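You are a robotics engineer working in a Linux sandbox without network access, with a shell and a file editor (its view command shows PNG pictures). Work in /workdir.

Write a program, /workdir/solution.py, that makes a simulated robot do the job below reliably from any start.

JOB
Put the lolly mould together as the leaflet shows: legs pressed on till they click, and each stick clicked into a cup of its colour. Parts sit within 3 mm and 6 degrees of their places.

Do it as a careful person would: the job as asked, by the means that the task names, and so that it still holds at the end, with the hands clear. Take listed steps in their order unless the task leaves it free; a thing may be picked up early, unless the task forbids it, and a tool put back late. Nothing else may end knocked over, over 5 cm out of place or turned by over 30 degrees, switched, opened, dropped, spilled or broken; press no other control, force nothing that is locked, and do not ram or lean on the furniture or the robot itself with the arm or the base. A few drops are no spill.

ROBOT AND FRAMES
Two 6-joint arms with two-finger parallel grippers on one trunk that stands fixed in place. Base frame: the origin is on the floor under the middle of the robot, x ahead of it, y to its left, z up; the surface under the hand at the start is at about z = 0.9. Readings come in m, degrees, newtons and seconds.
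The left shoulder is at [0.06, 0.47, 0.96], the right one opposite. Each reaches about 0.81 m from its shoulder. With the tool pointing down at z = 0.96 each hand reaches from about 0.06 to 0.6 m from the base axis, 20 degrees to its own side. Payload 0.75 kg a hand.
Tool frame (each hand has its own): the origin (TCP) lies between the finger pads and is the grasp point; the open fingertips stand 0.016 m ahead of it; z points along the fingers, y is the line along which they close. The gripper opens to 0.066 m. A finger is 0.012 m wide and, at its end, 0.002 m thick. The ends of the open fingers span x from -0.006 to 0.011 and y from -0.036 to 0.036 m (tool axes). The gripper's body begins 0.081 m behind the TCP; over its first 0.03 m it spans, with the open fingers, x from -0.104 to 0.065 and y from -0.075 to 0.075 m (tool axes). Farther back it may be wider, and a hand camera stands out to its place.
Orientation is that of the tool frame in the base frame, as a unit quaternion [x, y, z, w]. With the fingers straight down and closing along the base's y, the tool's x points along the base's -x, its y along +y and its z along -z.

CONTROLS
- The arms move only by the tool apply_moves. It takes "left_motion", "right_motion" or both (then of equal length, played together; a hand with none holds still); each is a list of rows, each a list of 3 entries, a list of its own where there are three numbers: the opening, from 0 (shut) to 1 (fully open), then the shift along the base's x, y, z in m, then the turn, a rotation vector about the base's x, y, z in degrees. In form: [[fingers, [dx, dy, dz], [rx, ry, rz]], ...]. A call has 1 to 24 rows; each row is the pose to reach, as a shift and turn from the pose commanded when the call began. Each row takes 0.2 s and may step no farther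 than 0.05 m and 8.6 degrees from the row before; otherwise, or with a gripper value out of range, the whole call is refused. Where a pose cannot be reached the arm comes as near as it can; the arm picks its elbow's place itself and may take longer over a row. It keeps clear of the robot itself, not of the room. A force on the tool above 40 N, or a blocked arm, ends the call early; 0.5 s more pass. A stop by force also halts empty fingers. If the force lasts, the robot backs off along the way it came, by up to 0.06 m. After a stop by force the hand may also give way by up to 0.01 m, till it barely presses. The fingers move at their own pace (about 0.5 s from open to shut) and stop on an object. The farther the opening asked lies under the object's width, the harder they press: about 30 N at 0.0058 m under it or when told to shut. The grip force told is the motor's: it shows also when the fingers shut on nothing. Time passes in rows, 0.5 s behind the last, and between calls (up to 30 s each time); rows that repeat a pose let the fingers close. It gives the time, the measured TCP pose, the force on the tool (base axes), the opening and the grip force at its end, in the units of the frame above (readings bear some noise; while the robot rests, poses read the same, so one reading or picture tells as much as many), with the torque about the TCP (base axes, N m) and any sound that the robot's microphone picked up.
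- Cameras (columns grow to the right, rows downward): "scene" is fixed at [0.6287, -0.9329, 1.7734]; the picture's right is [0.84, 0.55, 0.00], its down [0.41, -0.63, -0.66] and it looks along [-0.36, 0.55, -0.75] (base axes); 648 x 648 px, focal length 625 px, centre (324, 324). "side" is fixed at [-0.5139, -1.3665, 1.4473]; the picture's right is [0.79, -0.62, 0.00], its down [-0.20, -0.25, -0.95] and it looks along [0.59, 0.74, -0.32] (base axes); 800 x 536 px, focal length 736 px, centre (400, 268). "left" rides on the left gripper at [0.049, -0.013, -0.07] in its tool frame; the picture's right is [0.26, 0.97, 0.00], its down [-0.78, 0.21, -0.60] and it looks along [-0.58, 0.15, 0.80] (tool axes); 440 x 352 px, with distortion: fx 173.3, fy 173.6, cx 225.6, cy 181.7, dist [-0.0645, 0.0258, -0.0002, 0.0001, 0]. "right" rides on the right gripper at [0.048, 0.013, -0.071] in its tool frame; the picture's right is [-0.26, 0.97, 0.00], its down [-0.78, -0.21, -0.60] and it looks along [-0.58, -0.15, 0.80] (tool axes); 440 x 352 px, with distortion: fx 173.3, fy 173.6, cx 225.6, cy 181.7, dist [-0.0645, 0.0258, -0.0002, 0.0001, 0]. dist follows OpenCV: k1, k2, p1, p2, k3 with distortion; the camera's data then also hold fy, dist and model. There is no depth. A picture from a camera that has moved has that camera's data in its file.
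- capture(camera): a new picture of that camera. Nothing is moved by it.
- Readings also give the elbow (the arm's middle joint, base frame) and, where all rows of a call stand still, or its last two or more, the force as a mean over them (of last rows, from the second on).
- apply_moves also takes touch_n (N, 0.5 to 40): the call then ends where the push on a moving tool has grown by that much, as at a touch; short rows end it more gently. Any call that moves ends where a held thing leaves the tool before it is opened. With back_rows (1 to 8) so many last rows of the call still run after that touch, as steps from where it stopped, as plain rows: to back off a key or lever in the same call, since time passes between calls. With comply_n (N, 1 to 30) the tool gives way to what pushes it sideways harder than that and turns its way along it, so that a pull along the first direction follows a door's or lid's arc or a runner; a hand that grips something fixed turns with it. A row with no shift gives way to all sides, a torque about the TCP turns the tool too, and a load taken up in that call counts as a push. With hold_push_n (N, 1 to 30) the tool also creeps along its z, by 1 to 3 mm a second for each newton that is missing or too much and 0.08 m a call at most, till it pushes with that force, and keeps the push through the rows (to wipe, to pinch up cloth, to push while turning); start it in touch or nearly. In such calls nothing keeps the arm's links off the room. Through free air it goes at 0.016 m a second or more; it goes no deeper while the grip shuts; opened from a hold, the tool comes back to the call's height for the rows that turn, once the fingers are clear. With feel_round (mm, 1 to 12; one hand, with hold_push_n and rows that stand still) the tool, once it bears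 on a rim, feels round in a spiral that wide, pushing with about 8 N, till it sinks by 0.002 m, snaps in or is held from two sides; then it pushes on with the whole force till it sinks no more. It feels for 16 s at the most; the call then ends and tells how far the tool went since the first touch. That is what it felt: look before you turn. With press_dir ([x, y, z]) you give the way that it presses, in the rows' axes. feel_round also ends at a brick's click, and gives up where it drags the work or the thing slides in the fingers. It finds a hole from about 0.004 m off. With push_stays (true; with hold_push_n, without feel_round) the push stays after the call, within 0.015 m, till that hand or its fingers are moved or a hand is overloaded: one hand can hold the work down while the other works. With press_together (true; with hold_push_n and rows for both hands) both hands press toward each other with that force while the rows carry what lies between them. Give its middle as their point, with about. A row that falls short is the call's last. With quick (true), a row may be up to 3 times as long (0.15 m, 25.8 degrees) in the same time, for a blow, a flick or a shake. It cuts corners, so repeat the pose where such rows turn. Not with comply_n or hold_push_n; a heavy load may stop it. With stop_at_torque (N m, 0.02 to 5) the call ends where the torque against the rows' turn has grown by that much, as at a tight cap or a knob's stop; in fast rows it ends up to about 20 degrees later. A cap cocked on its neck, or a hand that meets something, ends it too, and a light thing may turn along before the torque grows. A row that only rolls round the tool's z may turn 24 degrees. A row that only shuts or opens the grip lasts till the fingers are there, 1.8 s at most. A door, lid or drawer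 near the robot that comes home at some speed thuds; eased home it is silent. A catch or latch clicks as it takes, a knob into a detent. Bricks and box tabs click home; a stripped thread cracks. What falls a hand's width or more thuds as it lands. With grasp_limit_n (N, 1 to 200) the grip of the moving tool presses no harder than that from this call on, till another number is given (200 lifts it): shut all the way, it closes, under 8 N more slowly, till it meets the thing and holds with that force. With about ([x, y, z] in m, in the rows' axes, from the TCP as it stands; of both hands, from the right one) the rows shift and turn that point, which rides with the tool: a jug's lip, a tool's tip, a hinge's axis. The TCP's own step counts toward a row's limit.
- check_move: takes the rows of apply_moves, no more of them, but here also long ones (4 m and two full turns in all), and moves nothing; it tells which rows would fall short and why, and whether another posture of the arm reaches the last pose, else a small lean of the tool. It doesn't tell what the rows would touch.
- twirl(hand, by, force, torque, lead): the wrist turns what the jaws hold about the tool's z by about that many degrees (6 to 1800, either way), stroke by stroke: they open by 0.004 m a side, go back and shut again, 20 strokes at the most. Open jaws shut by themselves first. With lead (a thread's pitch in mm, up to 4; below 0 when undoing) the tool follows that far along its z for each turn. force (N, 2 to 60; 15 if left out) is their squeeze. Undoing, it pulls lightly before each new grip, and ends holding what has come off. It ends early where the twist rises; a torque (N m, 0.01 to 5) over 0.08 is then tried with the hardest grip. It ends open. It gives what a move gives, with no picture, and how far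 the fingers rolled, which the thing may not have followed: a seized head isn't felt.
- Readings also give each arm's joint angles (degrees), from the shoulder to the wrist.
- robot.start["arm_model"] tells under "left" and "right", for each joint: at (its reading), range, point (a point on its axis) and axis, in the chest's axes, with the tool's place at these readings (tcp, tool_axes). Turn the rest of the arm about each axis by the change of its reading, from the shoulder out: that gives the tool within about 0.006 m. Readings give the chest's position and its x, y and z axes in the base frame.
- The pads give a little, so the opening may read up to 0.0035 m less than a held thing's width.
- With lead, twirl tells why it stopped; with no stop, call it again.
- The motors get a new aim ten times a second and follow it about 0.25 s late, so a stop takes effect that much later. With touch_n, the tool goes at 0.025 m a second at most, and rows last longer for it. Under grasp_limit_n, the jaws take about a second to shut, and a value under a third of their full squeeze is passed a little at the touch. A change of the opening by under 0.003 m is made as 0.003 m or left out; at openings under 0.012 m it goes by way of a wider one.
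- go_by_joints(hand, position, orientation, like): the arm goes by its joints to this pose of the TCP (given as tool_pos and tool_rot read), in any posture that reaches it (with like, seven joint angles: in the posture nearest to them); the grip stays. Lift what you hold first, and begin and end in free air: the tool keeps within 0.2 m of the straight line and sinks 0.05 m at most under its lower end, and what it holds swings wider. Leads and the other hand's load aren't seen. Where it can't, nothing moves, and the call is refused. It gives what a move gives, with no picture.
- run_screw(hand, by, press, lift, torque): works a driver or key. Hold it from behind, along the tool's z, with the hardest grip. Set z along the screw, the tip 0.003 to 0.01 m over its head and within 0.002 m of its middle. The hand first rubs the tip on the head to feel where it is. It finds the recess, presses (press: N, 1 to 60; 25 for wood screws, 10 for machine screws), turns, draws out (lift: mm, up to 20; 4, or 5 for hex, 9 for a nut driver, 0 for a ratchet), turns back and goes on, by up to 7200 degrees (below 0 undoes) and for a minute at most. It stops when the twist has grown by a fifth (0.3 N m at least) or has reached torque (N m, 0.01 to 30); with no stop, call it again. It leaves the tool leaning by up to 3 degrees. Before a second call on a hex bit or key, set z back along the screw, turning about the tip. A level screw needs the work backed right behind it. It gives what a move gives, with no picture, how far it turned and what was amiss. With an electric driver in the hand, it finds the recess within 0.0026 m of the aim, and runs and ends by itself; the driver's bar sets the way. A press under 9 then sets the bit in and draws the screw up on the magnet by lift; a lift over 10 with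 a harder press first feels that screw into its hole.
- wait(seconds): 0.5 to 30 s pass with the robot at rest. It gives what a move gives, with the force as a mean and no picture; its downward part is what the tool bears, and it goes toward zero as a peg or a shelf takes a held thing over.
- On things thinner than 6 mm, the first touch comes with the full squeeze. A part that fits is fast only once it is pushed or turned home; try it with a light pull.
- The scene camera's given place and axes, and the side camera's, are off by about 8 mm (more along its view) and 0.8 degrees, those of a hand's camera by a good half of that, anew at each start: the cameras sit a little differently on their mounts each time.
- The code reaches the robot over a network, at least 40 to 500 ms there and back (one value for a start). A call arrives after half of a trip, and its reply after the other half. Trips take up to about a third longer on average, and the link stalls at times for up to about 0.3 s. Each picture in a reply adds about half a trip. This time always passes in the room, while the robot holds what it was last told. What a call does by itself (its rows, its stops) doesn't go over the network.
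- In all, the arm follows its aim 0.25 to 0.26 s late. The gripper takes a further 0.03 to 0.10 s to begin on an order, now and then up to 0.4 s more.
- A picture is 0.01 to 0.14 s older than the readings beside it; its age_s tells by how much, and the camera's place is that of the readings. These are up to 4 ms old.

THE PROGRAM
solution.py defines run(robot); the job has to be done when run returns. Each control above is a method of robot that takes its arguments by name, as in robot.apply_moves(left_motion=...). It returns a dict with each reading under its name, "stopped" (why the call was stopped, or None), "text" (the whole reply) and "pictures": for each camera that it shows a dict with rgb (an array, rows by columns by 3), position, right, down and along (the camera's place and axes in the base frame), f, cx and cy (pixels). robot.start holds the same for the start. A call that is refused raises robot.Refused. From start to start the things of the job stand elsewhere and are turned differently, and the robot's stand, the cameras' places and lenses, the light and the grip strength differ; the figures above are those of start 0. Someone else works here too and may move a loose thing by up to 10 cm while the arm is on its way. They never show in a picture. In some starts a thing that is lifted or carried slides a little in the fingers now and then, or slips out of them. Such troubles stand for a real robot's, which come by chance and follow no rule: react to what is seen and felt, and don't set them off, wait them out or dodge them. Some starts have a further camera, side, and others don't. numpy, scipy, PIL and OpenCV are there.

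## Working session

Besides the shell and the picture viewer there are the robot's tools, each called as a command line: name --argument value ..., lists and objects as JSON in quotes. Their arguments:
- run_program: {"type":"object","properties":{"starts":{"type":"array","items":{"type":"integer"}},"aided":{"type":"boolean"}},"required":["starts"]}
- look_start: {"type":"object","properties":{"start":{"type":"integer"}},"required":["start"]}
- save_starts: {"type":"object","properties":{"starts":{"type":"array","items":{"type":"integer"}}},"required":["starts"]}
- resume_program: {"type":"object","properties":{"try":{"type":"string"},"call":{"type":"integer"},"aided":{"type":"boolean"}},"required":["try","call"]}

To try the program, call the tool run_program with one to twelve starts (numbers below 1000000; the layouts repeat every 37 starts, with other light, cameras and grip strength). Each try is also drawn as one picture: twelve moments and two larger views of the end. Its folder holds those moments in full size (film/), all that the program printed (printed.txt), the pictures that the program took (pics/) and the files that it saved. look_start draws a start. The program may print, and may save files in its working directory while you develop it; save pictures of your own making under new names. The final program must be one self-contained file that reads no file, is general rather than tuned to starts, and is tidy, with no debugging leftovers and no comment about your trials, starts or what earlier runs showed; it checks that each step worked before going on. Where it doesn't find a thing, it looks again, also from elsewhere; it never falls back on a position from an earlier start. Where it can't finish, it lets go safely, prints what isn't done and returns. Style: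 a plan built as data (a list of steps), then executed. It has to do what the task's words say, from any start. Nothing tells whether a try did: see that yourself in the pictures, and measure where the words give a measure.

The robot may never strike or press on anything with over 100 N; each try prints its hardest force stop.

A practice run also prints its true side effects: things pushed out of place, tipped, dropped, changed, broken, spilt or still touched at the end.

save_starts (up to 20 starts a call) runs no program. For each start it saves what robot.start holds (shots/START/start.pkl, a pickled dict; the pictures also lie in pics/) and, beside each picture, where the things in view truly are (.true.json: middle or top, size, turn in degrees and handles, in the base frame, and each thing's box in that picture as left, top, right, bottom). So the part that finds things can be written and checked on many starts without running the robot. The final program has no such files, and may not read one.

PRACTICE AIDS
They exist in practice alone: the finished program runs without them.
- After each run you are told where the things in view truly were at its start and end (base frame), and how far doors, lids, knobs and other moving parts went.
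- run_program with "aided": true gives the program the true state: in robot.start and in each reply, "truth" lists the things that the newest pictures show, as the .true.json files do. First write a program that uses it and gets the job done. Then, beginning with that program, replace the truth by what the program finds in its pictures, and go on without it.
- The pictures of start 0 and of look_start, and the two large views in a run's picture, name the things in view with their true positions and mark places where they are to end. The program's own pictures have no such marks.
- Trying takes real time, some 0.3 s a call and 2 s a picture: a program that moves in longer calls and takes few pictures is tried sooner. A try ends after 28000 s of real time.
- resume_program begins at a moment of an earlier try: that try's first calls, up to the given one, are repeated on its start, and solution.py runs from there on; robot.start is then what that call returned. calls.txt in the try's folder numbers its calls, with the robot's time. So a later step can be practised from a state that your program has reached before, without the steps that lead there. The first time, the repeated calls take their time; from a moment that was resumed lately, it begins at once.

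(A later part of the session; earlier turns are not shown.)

```bash
cd /workdir/dev; ls; ls src; wc -l src/*.py; ls /workdir/runs | tail -20
```

```text
ba.py
ba2.py
ba3.py
ba_collect.py
brief.py
build.py
chaos.py
cmp.py
e1.py
exp1.py
explib.py
geo.py
grid.py
hook.py
lib.py
mock.py
mont.py
show.py
src
sub.py
t_bar.py
t_bar2.py
t_ctl.py
t_ctl2.py
t_ctl3.py
t_ctl4.py
t_ctl5.py
t_ctl6.py
t_cup.py
t_face.py
t_find.py
t_fing.py
t_fing2.py
t_fing3.py
t_fing4.py
t_held.py
t_hue.py
t_leaf.py
t_leg.py
t_loose.py
t_mould.py
t_order.py
t_plan.py
t_play.py
t_sig.py
t_survey.py
t_top.py
t_top2.py
t_world.py
a_base.py
b_shapes.py
c_models.py
d_view.py
e_filter.py
f_chain.py
g_arm.py
h_room.py
i_world.py
j_routes.py
k_work.py
l_run.py
   107 src/a_base.py
   156 src/b_shapes.py
    88 src/c_models.py
   120 src/d_view.py
   242 src/e_filter.py
    59 src/f_chain.py
   168 src/g_arm.py
   119 src/h_room.py
   387 src/i_world.py
   207 src/j_routes.py
   140 src/k_work.py
   242 src/l_run.py
  2035 total
005_start5
006_start5
007_start32
007_start5
008_start5
008_start62
009_start51
009_start60
009_start66
009_start73
010_start50
010_start58
010_start59
010_start70
011_start75
011_start76
011_start77
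011_start78
011_start80
011_start81
```

View /workdir/v/a.png

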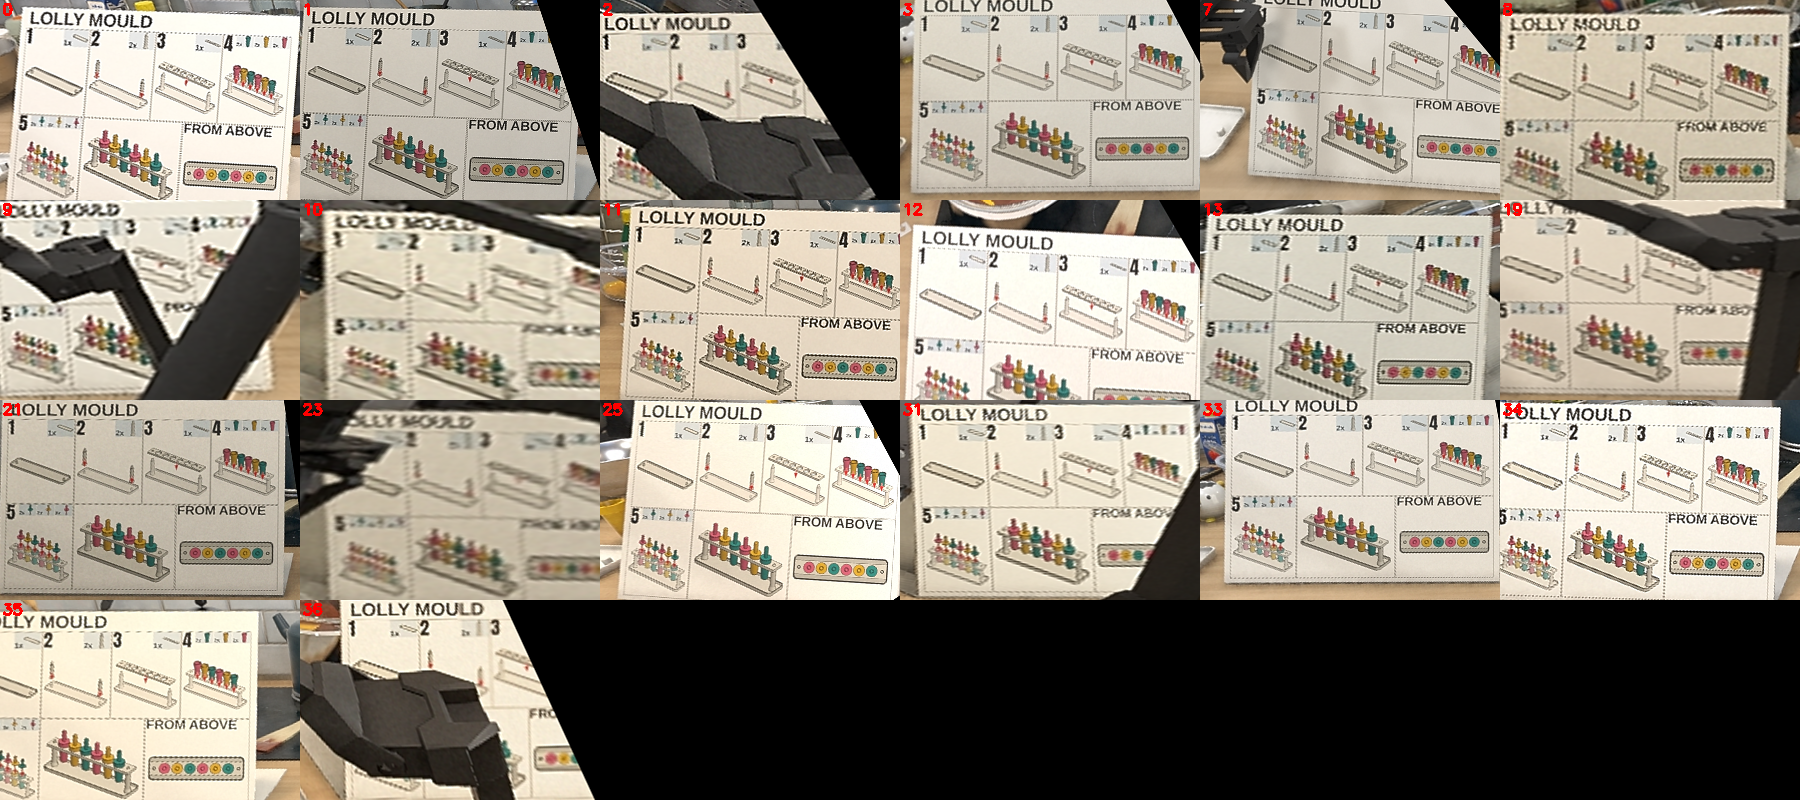

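```bash
cd /workdir/dev; (python3 mock.py 1 33 32 > /tmp/m1.txt 2>&1 &) ; (python3 mock.py 25 23 13 > /tmp/m2.txt 2>&1 &) ; cat src/a_base.py src/b_shapes.py src/c_models.py
```

```text
"""Puts the lolly mould together: two legs, the holder bar, six cups, six sticks.

Everything is located by fitting the parts' outlines to the hand cameras' pictures. One filter
holds the parts' poses together with the errors of the arms and cameras. Parts that the right hand
cannot reach are brought to it by the left hand.
"""
from contextlib import suppress
from functools import cached_property, lru_cache
from itertools import accumulate, product
from types import SimpleNamespace

import cv2
import numpy as np
from scipy.ndimage import binary_fill_holes
from scipy.spatial import ConvexHull
from scipy.spatial.transform import Rotation

MM = 1e-3
DEG = np.pi / 180
TABLE = 0.9
UP = np.array([0.0, 0.0, 1.0])
HANDS = ("left", "right")


class Failed(Exception):
    """A step did not work out; the text says why."""


# ---------------------------------------------------------------- poses (4 x 4 matrices)

def pose(R=np.eye(3), t=(0, 0, 0)):
    T = np.eye(4)
    T[:3, :3] = R
    T[:3, 3] = t
    return T


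def rot(vector):
    return cv2.Rodrigues(np.asarray(vector, float).reshape(3, 1))[0]


def turns(axis, angles):
    """Rotations about one axis by an array of angles."""
    K, angles = np.cross(np.eye(3), axis), np.asarray(angles)[..., None, None]
    return np.eye(3) + np.sin(angles) * K + (1 - np.cos(angles)) * K @ K


def rotvec(R):
    return Rotation.from_matrix(R[:3, :3]).as_rotvec()


def at(x=0.0, y=0.0, z=0.0, yaw=0.0):
    return pose(rot([0, 0, yaw]), (x, y, z))


def shifted(T, shift):
    return pose(T[:3, :3], T[:3, 3] + shift)


def inverse(T):
    return pose(T[:3, :3].T, -T[:3, :3].T @ T[:3, 3])


def carry(T, points):
    return np.asarray(points) @ T[:3, :3].T + T[:3, 3]


def nudge(T, d):
    """T turned by d[:3] and shifted by d[3:], both in its own axes."""
    return T @ pose(rot(d[:3]), d[3:])


def unit(v):
    return v / np.maximum(np.linalg.norm(v, axis=-1, keepdims=True), 1e-12)


def adjoint(T):
    """Maps a small motion in T's own axes to one about the base frame's origin."""
    R = T[:3, :3]
    return np.block([[R, np.zeros((3, 3))], [np.cross(T[:3, 3], R.T).T, R]])


def turn_onto(a, b):
    """The shortest rotation that takes direction a to direction b."""
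    axis = np.cross(a, b)
    return rot(unit(axis) * np.arctan2(np.linalg.norm(axis), a @ b))


def angle_between(a, b):
    return np.arctan2(np.linalg.norm(np.cross(a, b)), a @ b)


def yaw_of(T):
    return np.arctan2(T[1, 0], T[0, 0])


def stride(A, B, length, angle):
    """The way from pose A to pose B, measured in steps of this length and angle."""
    step = inverse(A) @ B
    return max(np.linalg.norm(step[:3, 3]) / length, np.linalg.norm(rotvec(step)) / angle)


def blend(A, B, s):
    """The pose that lies the share s of the way from A to B."""
    turn = rotvec(B[:3, :3] @ A[:3, :3].T)
    return pose(rot(turn * s) @ A[:3, :3], A[:3, 3] + s * (B[:3, 3] - A[:3, 3]))


# ---------------------------------------------------------------- shapes
# outline(eye, step) gives the edge points seen from eye, with tangents and outward directions;
# hides(eye, points, grow) tells which lines of sight pass through the shape;
# distance(points) is the distance from its surface; points lie on it. All in the owner's frame.

def dotted(a, b, spacing):
    return np.linspace(a, b, 2 + int(np.linalg.norm(b - a) / spacing))


class Lathe:
    """A solid of revolution; the profile (r, z in mm) runs from the bottom's middle to the top's."""

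    def __init__(self, profile, centre=(0, 0), look=None):
        self.profile = np.array(profile, float) * MM
        self.centre = np.array([centre[0], centre[1], 0.0]) * MM
        self.look = look
        self.runs = np.diff(self.profile, axis=0)
        self.normals = unit(np.stack([self.runs[:, 1], -self.runs[:, 0]], 1))
        rings = np.vstack([dotted(a, b, 12 * MM) for a, b in zip(self.profile[1:-2], self.profile[2:-1])])
        self.points = self.centre + np.array([(r * np.cos(a), r * np.sin(a), z) for r, z in np.unique(rings, axis=0)
                                              for a in np.linspace(0, 2 * np.pi, 4 + int(r / (1.5 * MM)), endpoint=False)])

    def outline(self, eye, step):
        eye = eye - self.centre
        reach, heading = np.hypot(eye[0], eye[1]) + 1e-9, np.arctan2(eye[1], eye[0])
        rows = []
        for i, ((r, z), run, (nr, nz)) in enumerate(zip(self.profile, self.runs, self.normals)):
            length = np.hypot(*run)
            cosine = (r * nr - nz * (eye[2] - z)) / (nr * reach) if abs(nr) > 1e-6 else 2.0
            if abs(cosine) < 1 and length > 0.7 * step:
                count = max(1, int(length / step))
                s = (np.arange(count) + 0.5) / count
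                for side in (-1, 1):
                    a = heading + side * np.arccos(cosine)
                    out = np.array([np.cos(a), np.sin(a), 0.0])
                    P = np.outer(r + s * run[0], out) + np.outer(z + s * run[1], UP)
                    rows.append(np.hstack([P, np.tile(np.r_[unit(run[0] * out + run[1] * UP), nr * out + nz * UP], (count, 1))]))
            before = self.normals[i - 1]
            if i and before[0] * nz - before[1] * nr > 1e-6:
                a = np.linspace(0, 2 * np.pi, max(10, int(2 * np.pi * r / step)), endpoint=False)
                out = np.stack([np.cos(a + heading), np.sin(a + heading), 0 * a], 1)
                facing = [n[0] * (reach * np.cos(a) - r) + n[1] * (eye[2] - z) > 0 for n in (before, (nr, nz))]
                ring = np.hstack([r * out + z * UP, np.cross(UP, out), (before[0] + nr) * out + (before[1] + nz) * UP])
                rows.append(ring[facing[0] != facing[1]])
        rows = np.vstack(rows) if rows else np.zeros((0, 9))
        rows[:, :3] += self.centre
        return rows

    def hides(self, eye, points, grow):
        eye = eye - self.centre
        ray = points - self.centre - eye
        rise = np.where(np.abs(ray[:, 2]) < 1e-9, 1e-9, ray[:, 2])
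        tall = self.runs[:, 1] + 2 * min(grow, 0) > 0
        r, z, dr, dz = np.hstack([self.profile[:-1], self.runs])[tall].T[:, :, None]
        low, high = (z - grow - eye[2]) / rise, (z + dz + grow - eye[2]) / rise
        first = np.maximum(np.minimum(low, high), 0)
        last = np.minimum(np.maximum(low, high), 1 - 3 * max(grow, 0) / np.linalg.norm(ray, axis=1))
        r0, r1 = r + grow + dr / dz * (eye[2] - z), dr / dz * rise
        a = ray[:, 0] ** 2 + ray[:, 1] ** 2 - r1 ** 2
        b = ray[:, :2] @ eye[:2] - r0 * r1
        t = np.stack([first, last, np.minimum(np.maximum(-b / np.maximum(a, 1e-12), first), last)])
        return ((first < last) & ((a * t * t + 2 * b * t + eye[:2] @ eye[:2] - r0 * r0).min(0) < 0)).any(0)

    def distance(self, points):
        local = points - self.centre
        rz = np.stack([np.hypot(local[..., 0], local[..., 1]), local[..., 2]], -1)[..., None, :] - self.profile[:-1]
        s = np.clip((rz * self.runs).sum(-1) / (self.runs ** 2).sum(-1), 0, 1)
        gap = np.linalg.norm(rz - s[..., None] * self.runs, axis=-1).min(-1)
        radius = np.interp(local[..., 2], self.profile[:, 1] + np.arange(len(self.profile)) * 1e-9, self.profile[:, 0])
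        return np.where(rz[..., 0, 0] < radius, -gap, gap)


class Block:
    """The convex hull of some corners (mm). It hides things and is in the way, but has no outline."""
    look = None

    def __init__(self, corners, spacing=15):
        corners = np.array(corners, float) * MM
        hull = ConvexHull(corners)
        self.planes = np.unique(hull.equations.round(6), axis=0)
        edges = [np.intersect1d(hull.simplices[i], hull.simplices[j]) for i, near in enumerate(hull.neighbors) for j in near
                 if i < j and hull.equations[i, :3] @ hull.equations[j, :3] < 0.99]
        self.points = np.unique(np.vstack([dotted(*corners[edge], spacing * MM) for edge in edges]), axis=0)

    def hides(self, eye, points, grow):
        start = self.planes[:, :3] @ eye + self.planes[:, 3] - grow
        if start.max() < 8 * MM:        # the camera's own housing
            return np.zeros(len(points), bool)
        rate = (points - eye) @ self.planes[:, :3].T
        t = -start / np.where(np.abs(rate) < 1e-12, 1e-12, rate)
        enter = np.where(rate < 0, t, 0).max(1)
        leave = np.where(rate < 0, 1, t).min(1)
        return enter < np.minimum(leave, 1 - 3 * max(grow, 0) / np.linalg.norm(points - eye, axis=1))

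    def distance(self, points):
        return (points @ self.planes[:, :3].T + self.planes[:, 3]).max(-1)


class Plate(Block):
    """A level block with a row of holes (mm) along x, through which things can be seen."""

    def __init__(self, corners, holes, radius):
        super().__init__(corners)
        self.holes, self.radius = np.outer(holes, [MM, 0]), radius * MM

    def hides(self, eye, points, grow):
        ray = points - eye
        crossings = np.array([eye[:2] + ray[:, :2] * (z - eye[2]) / np.minimum(ray[:, 2:], -1e-6) for z in np.unique(self.points[:, 2])])
        through = np.linalg.norm(crossings[:, :, None] - self.holes, axis=-1) < self.radius
        return super().hides(eye, points, grow) & ~through.all(0).any(1)


class Edge:
    """A line (corners in mm) round a level face, which lies to its left.

    seen: "always"; "far" where the wall below it faces away; "near" where that wall faces the eye.
    """
    points = np.zeros((0, 3))

    def __init__(self, corners, look, seen="always", closed=True):
        corners = np.array(corners, float) * MM
        self.corners = np.vstack([corners, corners[:1]]) if closed else corners
        self.look, self.seen = look, seen
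        self.runs = np.diff(self.corners, axis=0)
        self.marks = np.r_[0, np.cumsum(np.linalg.norm(self.runs, axis=1))]

    def outline(self, eye, step):
        count = max(8, int(self.marks[-1] / step))
        s = (np.arange(count) + 0.5) / count * self.marks[-1]
        i = np.searchsorted(self.marks, s) - 1
        along = unit(self.runs[i])
        P = self.corners[i] + along * (s - self.marks[i])[:, None]
        out = np.cross(along, UP)
        near = ((eye - P) * out).sum(1) > 0
        keep = {"always": near | True, "far": ~near, "near": near}[self.seen]
        return np.hstack([P, along, out])[keep]


def box(xs, ys, zs):
    return Block([(x, y, z) for x in xs for y in ys for z in zs])


def rectangle(xs, ys, z):
    return [(xs[0], ys[0], z), (xs[1], ys[0], z), (xs[1], ys[1], z), (xs[0], ys[1], z)]


def rounded(half_x, half_y, radius, z):
    return [(sx * (half_x - radius) + radius * np.cos(a), sy * (half_y - radius) + radius * np.sin(a), z)
            for k, (sx, sy) in enumerate([(1, 1), (-1, 1), (-1, -1), (1, -1)])
            for a in np.linspace(k, k + 1, 7) * np.pi / 2]


def hole(x, y, z, radius):
    return [(x + radius * np.cos(a), y - radius * np.sin(a), z) for a in np.linspace(0, 2 * np.pi, 36, endpoint=False)]


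# ---------------------------------------------------------------- the things (mm)
# Round parts have their origin at the middle of their lower end, the long ones at the middle of
# their underside with x along them. The kit's origin lies under the bar's bed, y away from the robot.

COLOURS = ("pink", "yellow", "teal")
CUP_HOLES = (-110, -66, -22, 22, 66, 110)
PEGS = (-146, 146)
KIT_SLOTS = (-150, -90, -30, 30, 90, 150)
KIT_ROWS = {"stick": 61, "cup": 121}
KIT_LEGS = ((-190.5, -3), (190.5, -3))
KIT_TOP, KIT_PLATE, KIT_SOCKET, KIT_BED = 21, 6, 4, 14
STAND_FLOOR, PEG_TOP, SHOULDER, BAR_TOP, COLLAR, CUP_TOP, PLUG, DISC = 3, 17, 82.5, 10, 63, 78, 46.3, 52.4

PROFILES = {
    "cup": [(0, 0), (7, 0), (10.1, 3.6), (14.7, 59.8), (17.8, 64.6), (18, CUP_TOP), (0, CUP_TOP)],
    "stick": [(0, 0), (2.8, 0), (3.3, 1.5), (3.4, PLUG), (13.1, PLUG), (14.1, PLUG + 2), (14.1, DISC), (19.4, DISC), (19.4, 55.2),
              (7.1, 55.2), (7.5, 91.8), (5.3, 95), (0, 95)],
    "leg": [(0, 0), (12, 0), (12, 4.8), (9.2, 15.6), (9.1, SHOULDER), (5.1, SHOULDER), (5.1, 95.4), (3.9, 98), (0, 98)],
}


def part_shapes(kind, look=None, x=0, z=0):
    """A part at the origin, or at its place on the stand."""
    if kind != "bar":
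        return [Lathe([(r, z + height) for r, height in PROFILES[kind]], (x, 0), look or "any")]
    bottom, top = (rectangle((-161, 161), (-24, 24), z + height) for height in (0, BAR_TOP))
    return ([Plate(bottom + top, CUP_HOLES, 15), Edge(top, "bright")]
            + [Edge(hole(along, 0, z + BAR_TOP, r), "bright") for row, r in ((CUP_HOLES, 16.5), (PEGS, 5.6)) for along in row])


def stand_shapes():
    rim = [box((-155, 155), (y, y + 2), (0, 12.5)) for y in (-42, 40)] + [box((x, x + 2), (-32, 32), (0, 12.5)) for x in (-164.5, 162.5)]
    pegs = [Lathe([(0, STAND_FLOOR), (4.7, STAND_FLOOR), (4.7, 14.6), (3.6, 15.8), (0, PEG_TOP)], (x, 0), "any") for x in PEGS]
    return rim + pegs + [box((-158, 158), (-36, 36), (0, STAND_FLOOR)), Edge(rounded(165, 42.5, 14, 12.9), "white")]


def kit_shapes():
    block, plate = rectangle((-210, 210), (31, 153), KIT_TOP), rectangle((-210, 210), (-31, 31), KIT_PLATE)
    return ([box((-210, 210), (31, 153), (0, KIT_TOP)), box((-210, 210), (-31, 31), (0, KIT_PLATE)),
             Edge(block[1:] + block[:1], "grey", "far", False), Edge(plate[3:] + plate[:3], "grey", "far", False),
             Edge(block[:2], "bright", "near", False)]
            + [box((x - 4, x + 4), (-28, 28), (KIT_PLATE, KIT_BED)) for x in (-80, 80)]
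            + [box((x - 4, x + 4), (y - 4, y + 4), (KIT_PLATE, PEG_TOP)) for x, y in KIT_LEGS]
            + [Edge(hole(x, KIT_ROWS[kind], KIT_TOP, r), "bright") for x in KIT_SLOTS for kind, r in (("cup", 13), ("stick", 3.5))])


def surrounding_shapes():
    """The leaflet's board, which leans back to the right of the kit, and the kitchenware behind; in the kit's frame."""
    return [Block([(x, y, z) for x in (630, 1070) for y, z in ((-15, 0), (200, 0), (125, 270), (160, 270))], 25),
            box((-200, 700), (275, 450), (0, 115))]


class Lines:
    """Straight pieces of outline (start, end, outward direction), as on the fingers."""
    look, points = "dark", Edge.points

    def __init__(self, pieces):
        self.pieces = np.array(pieces, float) * MM

    def outline(self, eye, step):
        rows = []
        for start, end, out in self.pieces:
            count = max(3, int(np.linalg.norm(end - start) / step))
            s = (np.arange(count) + 0.5) / count
            rows.append(np.hstack([start + np.outer(s, end - start), np.tile(np.r_[unit(end - start), out], (count, 1))]))
        return np.vstack(rows)


# One finger, its y counted from the face that grips.
FINGER = dict(tip=(9, 0.07, 15.5), toe=(-0.9, -0.18, 14.9), tip_back=(9, 0.44, 15.5), knee=(20, 4, -39),
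              knee_back=(19.8, 22.7, -37.2), heel=(-24.7, 6.16, -52.9))


def hand_shapes(gap):
    shapes = [box((-25, 25), (-79, 79), (-110, -78)), box((20, 69), (-33, 33), (-112, -66)),
              box((-108, -20), (-27, 27), (-142, -81)), box((-38, 38), (-41, 41), (-235, -108))]
    for side in (-1, 1):
        def placed(points):
            return [(x, side * (y + gap / MM / 2), z) for x, y, z in points]
        tip, toe, tip_back, knee, knee_back, heel = FINGER.values()
        shapes += [Block(placed([tip, toe, tip_back, (-1, 1.5, 15), knee, knee_back, heel, (-25, 24, -52)]), 6),
                   Block(placed([(x, y, z) for x, z in ((21, -38), (27, -44), (27, -54), (20, -81), (-27, -81), (-27, -52))
                                 for y in (4, 25)])),
                   Lines([placed([tip_back, knee_back]) + [(1, side, 1)], placed([tip, toe]) + [(0, -side, 1)],
                          placed([toe, heel]) + [(-1, -side, 0)]])]
    return shapes
```

```bash
cd /workdir/dev; cat src/d_view.py src/e_filter.py
```

```text
# ---------------------------------------------------------------- pictures

# How an edge looks: weights of red, green and blue for a value that falls from inside to outside.
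# Other looks are a colour's name, "any" for every edge, and "pale", which prefers those against the wood.
LOOKS = {"bright": (0.33, 0.33, 0.33), "dark": (-0.33, -0.33, -0.33), "white": (-0.35, 0.15, 1.0), "grey": (-1.0, 0.0, 1.0)}


def ramp(value, low, high):
    return np.clip((value - low) / (high - low), 0, 1)


class View:
    """One picture with its lens."""

    def __init__(self, picture):
        self.image = cv2.GaussianBlur(np.asarray(picture["rgb"], np.float32), (0, 0), 0.7)
        self.size = np.array(self.image.shape[1::-1])
        self.focal = np.array([picture["f"], picture.get("fy", picture["f"])])
        self.centre = np.array([picture["cx"], picture["cy"]])
        self.distortion = np.array(picture.get("dist", np.zeros(5)), float)
        hue, saturation, value = cv2.split(cv2.cvtColor(self.image / 255, cv2.COLOR_RGB2HSV))

        def near(middle, half):
            return ramp(np.abs((hue - middle + 180) % 360 - 180), half + 6, half - 6) * ramp(value, 0.10, 0.18)
        self.shares = {"pink": near(340, 26) * ramp(saturation, 0.18, 0.34),
                       "yellow": near(46, 15) * ramp(saturation + 0.13 * ramp(hue, 34, 42), 0.52, 0.68),
                       "teal": near(170, 35) * ramp(saturation, 0.18, 0.36)}
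        self.masks = {colour: np.float32(binary_fill_holes(share > 0.4)) for colour, share in self.shares.items()}     # cups are dark inside
        self.coolness = np.log((self.image[..., 2] + 8) / (self.image[..., 0] + 8))
        self.fields, self.fits = {}, {}

    def project(self, points):
        """Pixels of points given in the camera's axes."""
        xy = points[..., :2] / np.maximum(points[..., 2:], 1e-4)
        r2 = np.minimum((xy ** 2).sum(-1, keepdims=True), 5.0)
        k1, k2, p1, p2, k3 = self.distortion
        x, y = xy[..., :1], xy[..., 1:]
        skew = np.concatenate([2 * p1 * x * y + p2 * (r2 + 2 * x * x), p1 * (r2 + 2 * y * y) + 2 * p2 * x * y], -1)
        return (xy * (1 + r2 * (k1 + r2 * (k2 + r2 * k3))) + skew) * self.focal + self.centre

    def rays(self, pixels):
        """Lines of sight of pixels, in the camera's axes."""
        rays = np.concatenate([(pixels - self.centre) / self.focal, np.ones(pixels.shape[:-1] + (1,))], -1)
        for _ in range(12):
            rays[..., :2] += (pixels - self.project(rays)) / self.focal
        return rays

    def contains(self, pixels, margin=3):
        return ((pixels > margin) & (pixels < self.size - 1 - margin)).all(-1)

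    @staticmethod
    def read(image, pixels):
        pixels = pixels.astype(np.float32)
        return cv2.remap(image, pixels[..., 0], pixels[..., 1], cv2.INTER_LINEAR, borderMode=cv2.BORDER_REPLICATE)

    def field(self, look, blur):
        """Where edges of this look face (as x + iy), evened out in strength and blurred, for coarse searches."""
        if (look, blur) not in self.fields:
            if look in COLOURS:
                value = cv2.GaussianBlur(self.shares[look], (0, 0), 0.8) * 100
            elif look == "dark":
                value = -45 * np.log(self.image.mean(2).clip(25, 130))
            elif look in ("white", "pale"):
                value = 100 * self.coolness
            else:
                value = self.image @ np.float32(LOOKS.get(look, LOOKS["bright"]))
            fall = -np.dstack(np.gradient(value)[::-1])
            strength = np.linalg.norm(fall, axis=2, keepdims=True)
            fall = cv2.GaussianBlur((fall * strength / (strength ** 2 + 25)).astype(np.float32), (0, 0), blur) * blur / 1.2
            self.fields[look, blur] = np.pad(fall[1:-1, 1:-1, 0] + 1j * fall[1:-1, 1:-1, 1], 1)
        return self.fields[look, blur]

    def agreement(self, pixels, normals, looks, blur):
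        """How well each row of pixels lies on edges that face the normals' way."""
        total = np.zeros(len(pixels))
        column, row = (np.rint(pixels[..., k].clip(0, self.size[k] - 1)).astype(np.int32) for k in (0, 1))
        index = row * int(self.size[0]) + column
        for look in set(looks):
            chosen = looks == look
            facing = (self.field(look, blur).take(index[:, chosen]) * (normals[chosen] @ [1, -1j]).astype(np.complex64)).real
            total += (np.abs(facing) * 0.6 if look == "any" else facing).sum(1)
        return total / len(looks)

    def shows(self, colour, pixels):
        """The share of some pixels that have a colour."""
        return self.read(self.masks[colour], pixels[None]).mean()

    def find_edges(self, pixels, normals, looks, reach):
        """For each point: the offset of the best edge along its normal, how clear that edge is,
        and whether the point lies amid its own colour, where no edge can be expected."""
        offsets = np.arange(-reach - 2.5, reach + 2.6, 0.5)
        lines = pixels[:, None] + offsets[:, None] * normals[:, None]
        beside = (normals[:, ::-1] * [1, -1])[:, None]
        profile = sum(self.read(self.image, lines + k * beside) for k in (-1, 0, 1)) / 3
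        fall = profile[:, 2:-6] - profile[:, 6:-2]
        strength = np.linalg.norm(fall, axis=2) * 0.58
        gate = np.ones_like(strength)
        amid = np.zeros(len(pixels), bool)
        for look in set(looks):
            chosen = looks == look
            if look in LOOKS:
                strength[chosen] = fall[chosen] @ np.float32(LOOKS[look])
            if look == "dark":
                gate[chosen] = ramp(profile[chosen, :-8].mean(2), 110, 70) * ramp(profile[chosen, 8:].mean(2), 70, 100)
            elif look in ("white", "pale"):
                coolness = self.read(self.coolness, lines[chosen])
                gate[chosen] = ramp(coolness[:, :-8] - coolness[:, 8:], 0.04, 0.14).clip(0.4 * (look == "pale"))
            elif look in COLOURS:
                share = self.read(self.shares[look], lines[chosen])
                inside = self.read(self.shares[look], lines[chosen] - normals[chosen, None])
                gate[chosen] = (0.55 + 0.45 * np.maximum(share, inside)[:, :-8]) * (1 - share[:, 8:])
                amid[chosen] = share[:, len(offsets) // 2 - 3:len(offsets) // 2 + 5].min(1) > 0.5
        before, here, after = strength[:, :-2], strength[:, 1:-1], strength[:, 2:]
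        clear = np.where((here >= before) & (here > after), gate[:, 1:-1] * ramp(here, 3, 8) * here / (np.abs(here) + 10), 0)
        best = (clear * np.exp(-0.5 * (offsets[5:-5] / reach) ** 2)).argmax(1)
        before, here, after, clear = (a[np.arange(len(best)), best] for a in (before, here, after, clear))
        fine = 0.25 * (after - before) / np.maximum(2 * here - before - after, 1e-6)
        return offsets[5:-5][best] + fine.clip(-0.25, 0.25), clear, amid


# ---------------------------------------------------------------- the filter

def spread(turn, shift):
    """Six standard deviations, from degrees and mm (one number or three each)."""
    return np.r_[np.broadcast_to(turn, 3) * DEG, np.broadcast_to(shift, 3) * MM]


class Estimate:
    """All unknown errors as one Gaussian."""

    def __init__(self):
        self.mean = np.zeros(0)
        self.cov = np.zeros((0, 0))

    def add(self, count):
        self.mean = np.r_[self.mean, np.zeros(count)]
        self.cov = np.pad(self.cov, (0, count))
        return slice(len(self.mean) - count, len(self.mean))

    def reset(self, block, cov):
        self.mean[block] = 0
        self.cov[block, :] = self.cov[:, block] = 0
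        self.cov[block, block] = cov

    def fade(self, block, kept, sigma):
        """Keeps a share of what is known about a block; the rest is drawn anew."""
        self.mean[block] *= kept
        self.cov[block, :] *= kept
        self.cov[:, block] *= kept
        self.cov[block, block] += (1 - kept ** 2) * np.diag(sigma ** 2)

    def measure(self, gains, surprise, sigma):
        """Takes in one measured value, given by how much it exceeds what was expected."""
        reach = self.cov @ gains
        share = reach / (gains @ reach + sigma ** 2)
        self.mean, self.cov = self.mean + share * surprise, self.cov - np.outer(share, reach)

    def saved(self):
        return self.mean.copy(), self.cov.copy()

    def restore(self, saved):
        self.mean, self.cov = saved[0].copy(), saved[1].copy()


class Body:
    """A rigid thing whose pose is estimated relative to a parent (None: the base frame)."""

    def __init__(self, estimate, kind, shapes=(), colour=None):
        self.estimate, self.kind, self.colour = estimate, kind, colour
        self.block = estimate.add(6)
        self.parent, self.anchor, self.known = None, np.eye(4), False
        self.reshape(shapes)

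    def reshape(self, shapes):
        self.shapes = list(shapes)
        self.drawn = [shape for shape in shapes if shape.look]
        self.solids = [shape for shape in shapes if len(shape.points)]
        self.points = np.vstack([shape.points for shape in self.solids] or [np.zeros((1, 3))])
        self.middle = (self.points.min(0) + self.points.max(0)) / 2
        self.radius = np.linalg.norm(self.points - self.middle, axis=1).max()

    def __str__(self):
        return f"{self.colour} {self.kind}" if self.colour else self.kind

    def put(self, parent, local, sigma, pivot=None):
        """Sets the pose anew; sigma is given in the parent's axes, with the turns about pivot."""
        self.parent, self.anchor, self.known = parent, local, True
        self.estimate.reset(self.block, self.covariance(local, sigma, pivot))

    def loosen(self, sigma, pivot=None):
        """Allows for an unknown motion; sigma is given as for put."""
        self.estimate.cov[self.block, self.block] += self.covariance(self.local, sigma, pivot)

    @staticmethod
    def covariance(local, sigma, pivot):
        to_own = adjoint(inverse(local) @ pose(t=local[:3, 3] if pivot is None else pivot))
        return to_own @ np.diag(sigma ** 2) @ to_own.T

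    @property
    def local(self):
        return nudge(self.anchor, self.estimate.mean[self.block])

    @property
    def pose(self):
        return self.local if self.parent is None else self.parent.pose @ self.local

    def off(self, place):
        """How far its lower end (the bar: its worse end) lies beside and above a place, and how much it tilts."""
        ends = np.array([[x * MM, 0, 0] for x in (PEGS if self.kind == "bar" else [0])])
        T = self.pose
        gaps = carry(T, ends) - carry(place, ends)
        return np.linalg.norm(gaps[:, :2], axis=1).max(), gaps[:, 2].max(), angle_between(T[:3, 2], place[:3, 2])

    def jacobian(self):
        """How the body moves with the filter's unknowns."""
        J = np.zeros((6, len(self.estimate.mean))) if self.parent is None else self.parent.jacobian()
        J[:, self.block] += adjoint(self.pose)
        return J


# Edges are not looked for this close (mm) to something in front of them.
HALO = {"tool": 1.5, "kit": -0.3, "stand": -0.3, "bar": 0.0}


def in_sight(view, camera, body, points, screens):
    """The indices of those points of a body that lie in the picture and behind none of the screens."""
    body_pose = body.pose
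    to_camera = inverse(camera.pose) @ body_pose
    eye, seen = inverse(to_camera)[:3, 3], carry(to_camera, points)
    index = np.flatnonzero((seen[:, 2] > 0.015) & view.contains(view.project(seen)))
    for other in screens:
        to_other = inverse(other.pose) @ body_pose
        other_eye, behind = carry(to_other, eye), carry(to_other, points[index])
        passing = np.linalg.norm(np.cross(unit(behind - other_eye), other.middle - other_eye), axis=1) < other.radius + 2 * MM
        if passing.any():
            grow = -0.3 * MM if other is body else HALO.get(other.kind, 0.8) * MM
            index = index[~np.any([shape.hides(other_eye, behind, grow) for shape in other.solids], 0)]
    return index


class Outline:
    """The visible edge points of a body in a view, as predicted now."""

    def __init__(self, view, camera, body, others, spacing=3.0):
        camera_pose, body_pose = camera.pose, body.pose
        eye = carry(inverse(body_pose), camera_pose[:3, 3])
        step = max(np.linalg.norm(eye), 0.09) * spacing / view.focal[0]
        found = [(shape.outline(eye, step), shape.look) for shape in body.drawn]
        rows = np.vstack([rows for rows, _ in found])
        looks = np.concatenate([[look] * len(rows) for rows, look in found if len(rows)] or [[]])
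        index = in_sight(view, camera, body, rows[:, :3], [body] * (body.kind != "tool") + [o for o in others if o is not body])
        rows, self.looks, self.count = rows[index], looks[index], len(index)
        self.to_camera = inverse(camera_pose)
        self.points = carry(body_pose, rows[:, :3])
        seen = carry(self.to_camera, self.points)
        self.pixels = view.project(seen)
        # Pixels per metre that a point moves along the base frame's axes.
        self.rates = np.stack([view.project(seen + axis * 1e-5) - self.pixels for axis in camera_pose[:3, :3]], -1) / 1e-5
        along = np.einsum("nij,nj->ni", self.rates, rows[:, 3:6] @ body_pose[:3, :3].T)
        across = np.cross(rows[:, 3:6], rows[:, :3] - eye)
        across *= np.sign((across * rows[:, 6:]).sum(1))[:, None]
        normals = unit(along[:, ::-1] * [1, -1])
        outward = np.einsum("nij,nj->ni", self.rates, across @ body_pose[:3, :3].T)
        self.normals = normals * np.sign((normals * outward).sum(1))[:, None]

    def gains(self):
        """Pixels that each point moves along its normal, for a small motion of the body."""
        g = np.einsum("ni,nij->nj", self.normals, self.rates)
        return np.hstack([np.cross(self.points, g), g])


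# The share of its outline that has to be found for a body to count as seen.
NEEDED = {"tool": 0.9, "bar": 0.72, "stand": 0.65, "kit": 0.65, "leg": 0.55, "cup": 0.65, "stick": 0.65}
# The number of edge points that it takes to find it anew.
MIN_HITS = {"bar": 90, "stand": 55, "leg": 20, "cup": 22, "stick": 22}


class Fit:
    """What came of laying a body's outline on a picture."""

    def __init__(self, body, count, hits=0, misses=0, surprise=0.0):
        self.count, self.hits, self.surprise = count, hits, surprise
        self.score = hits / max(hits + misses, 1)
        self.merit = hits - 2 * misses - surprise ** 2 / 2
        self.good = hits >= 12 and self.score > NEEDED[body.kind] and surprise < 6

    def __bool__(self):
        return bool(self.good)


def coarse_motion(view, outline, cov, limit):
    """Searches an outline's likely motions, up to limit pixels, on a grid; gives the one that suits the picture best."""
    some = slice(None, None, max(1, outline.count // 90))
    points, rates = outline.points[some], outline.rates[some]
    moves = np.concatenate([np.cross(points[:, None], rates), rates], -1).reshape(-1, 6)
    values, vectors = np.linalg.eigh(cov)
    root = vectors * np.sqrt(values.clip(0))
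    _, sizes, modes = np.linalg.svd(moves @ root / np.sqrt(len(points)), full_matrices=False)
    if sizes[0] < 1.0:
        return np.zeros(6)
    spans = np.minimum(3 * sizes, limit)
    cell = 2.0
    while np.prod(2 * np.floor(spans / cell) + 1) > 60000:
        cell *= 1.15
    axes = [np.arange(-np.floor(span / cell), np.floor(span / cell) + 1) * cell for span in spans]
    grid = np.stack(np.meshgrid(*axes), -1).reshape(-1, 6)
    grid = grid[((grid / np.maximum(spans, 1e-9)) ** 2).sum(1) < 1.2] / np.maximum(sizes, 1e-9)
    motions = grid @ modes @ root.T
    pixels = np.float32(outline.pixels[some]) + (np.float32(motions) @ np.float32(moves.T)).reshape(len(grid), -1, 2)
    look = outline.normals[some], outline.looks[some], 1.2 if cell < 3 else 2.0
    unlikely = 0.006 * (grid ** 2).sum(1)
    best = np.argsort(unlikely - view.agreement(pixels, *look))[:1500]
    motions = motions[best]
    moved = points + np.cross(motions[:, None, :3], points) + motions[:, None, 3:]
    return motions[(view.agreement(view.project(carry(outline.to_camera, moved)), *look) - unlikely[best]).argmax()]


def fit(view, camera, body, others, limit=30):
    """Lays the body's outline on the picture; where it suits, the estimate takes it in."""
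    estimate = body.estimate
    outline = Outline(view, camera, body, others)
    if outline.count < 12:
        return Fit(body, outline.count)
    before = estimate.mean.copy()
    link = body.jacobian() - camera.jacobian()
    reach = estimate.cov @ link.T
    cov = link @ reach
    estimate.mean = before + reach @ np.linalg.pinv(cov, 1e-10) @ coarse_motion(view, outline, cov, limit)
    for search, tolerance in ((4, 2.5), (3, 1.5), (2.5, 1.0), (2, 0.7), (2, 0.7)):
        outline = Outline(view, camera, body, others)
        if outline.count < 10:
            estimate.mean = before
            return Fit(body, outline.count)
        offsets, clear, amid = view.find_edges(outline.pixels, outline.normals, outline.looks, search)
        # The last column lets all edges lie a little outward or inward, as blur and glare make them.
        gains = np.hstack([outline.gains(), np.ones((outline.count, 1))])
        link = body.jacobian() - camera.jacobian()
        reach = estimate.cov @ link.T
        cov = link @ reach
        moved = link @ (estimate.mean - before)
        left = offsets
        for _ in range(4):
            weights = clear / (1 + (left / tolerance) ** 2) ** 2
            weights = weights / 0.4 ** 2 / np.sqrt(max(1, weights.sum() / 12))
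            info = gains.T @ (gains * weights[:, None]) + np.diag([0] * 6 + [1 / 0.3 ** 2])
            pull = gains.T @ (weights * offsets)
            info6 = info[:6, :6] - np.outer(info[:6, 6], info[:6, 6]) / info[6, 6]
            force = np.linalg.solve(np.eye(6) + info6 @ cov, pull[:6] - info[:6, 6] * pull[6] / info[6, 6] + info6 @ moved)
            step = cov @ force - moved
            left = offsets - gains @ np.r_[step, (pull[6] - info[6, :6] @ step) / info[6, 6]]
        estimate.mean = before + reach @ force
    hits = (clear > 0.25) & (np.abs(left) < 1.0)
    hits &= not body.colour or view.shows(body.colour, outline.pixels - 1.5 * outline.normals) > 0.3
    result = Fit(body, outline.count, int(hits.sum()), int((~hits & ~amid).sum()), float(np.sqrt(max(force @ cov @ force, 0))))
    if result:
        estimate.cov = estimate.cov - reach @ np.linalg.solve(np.eye(6) + info6 @ cov, info6) @ reach.T
        estimate.cov = (estimate.cov + estimate.cov.T) / 2
    else:
        estimate.mean = before
    return result
```

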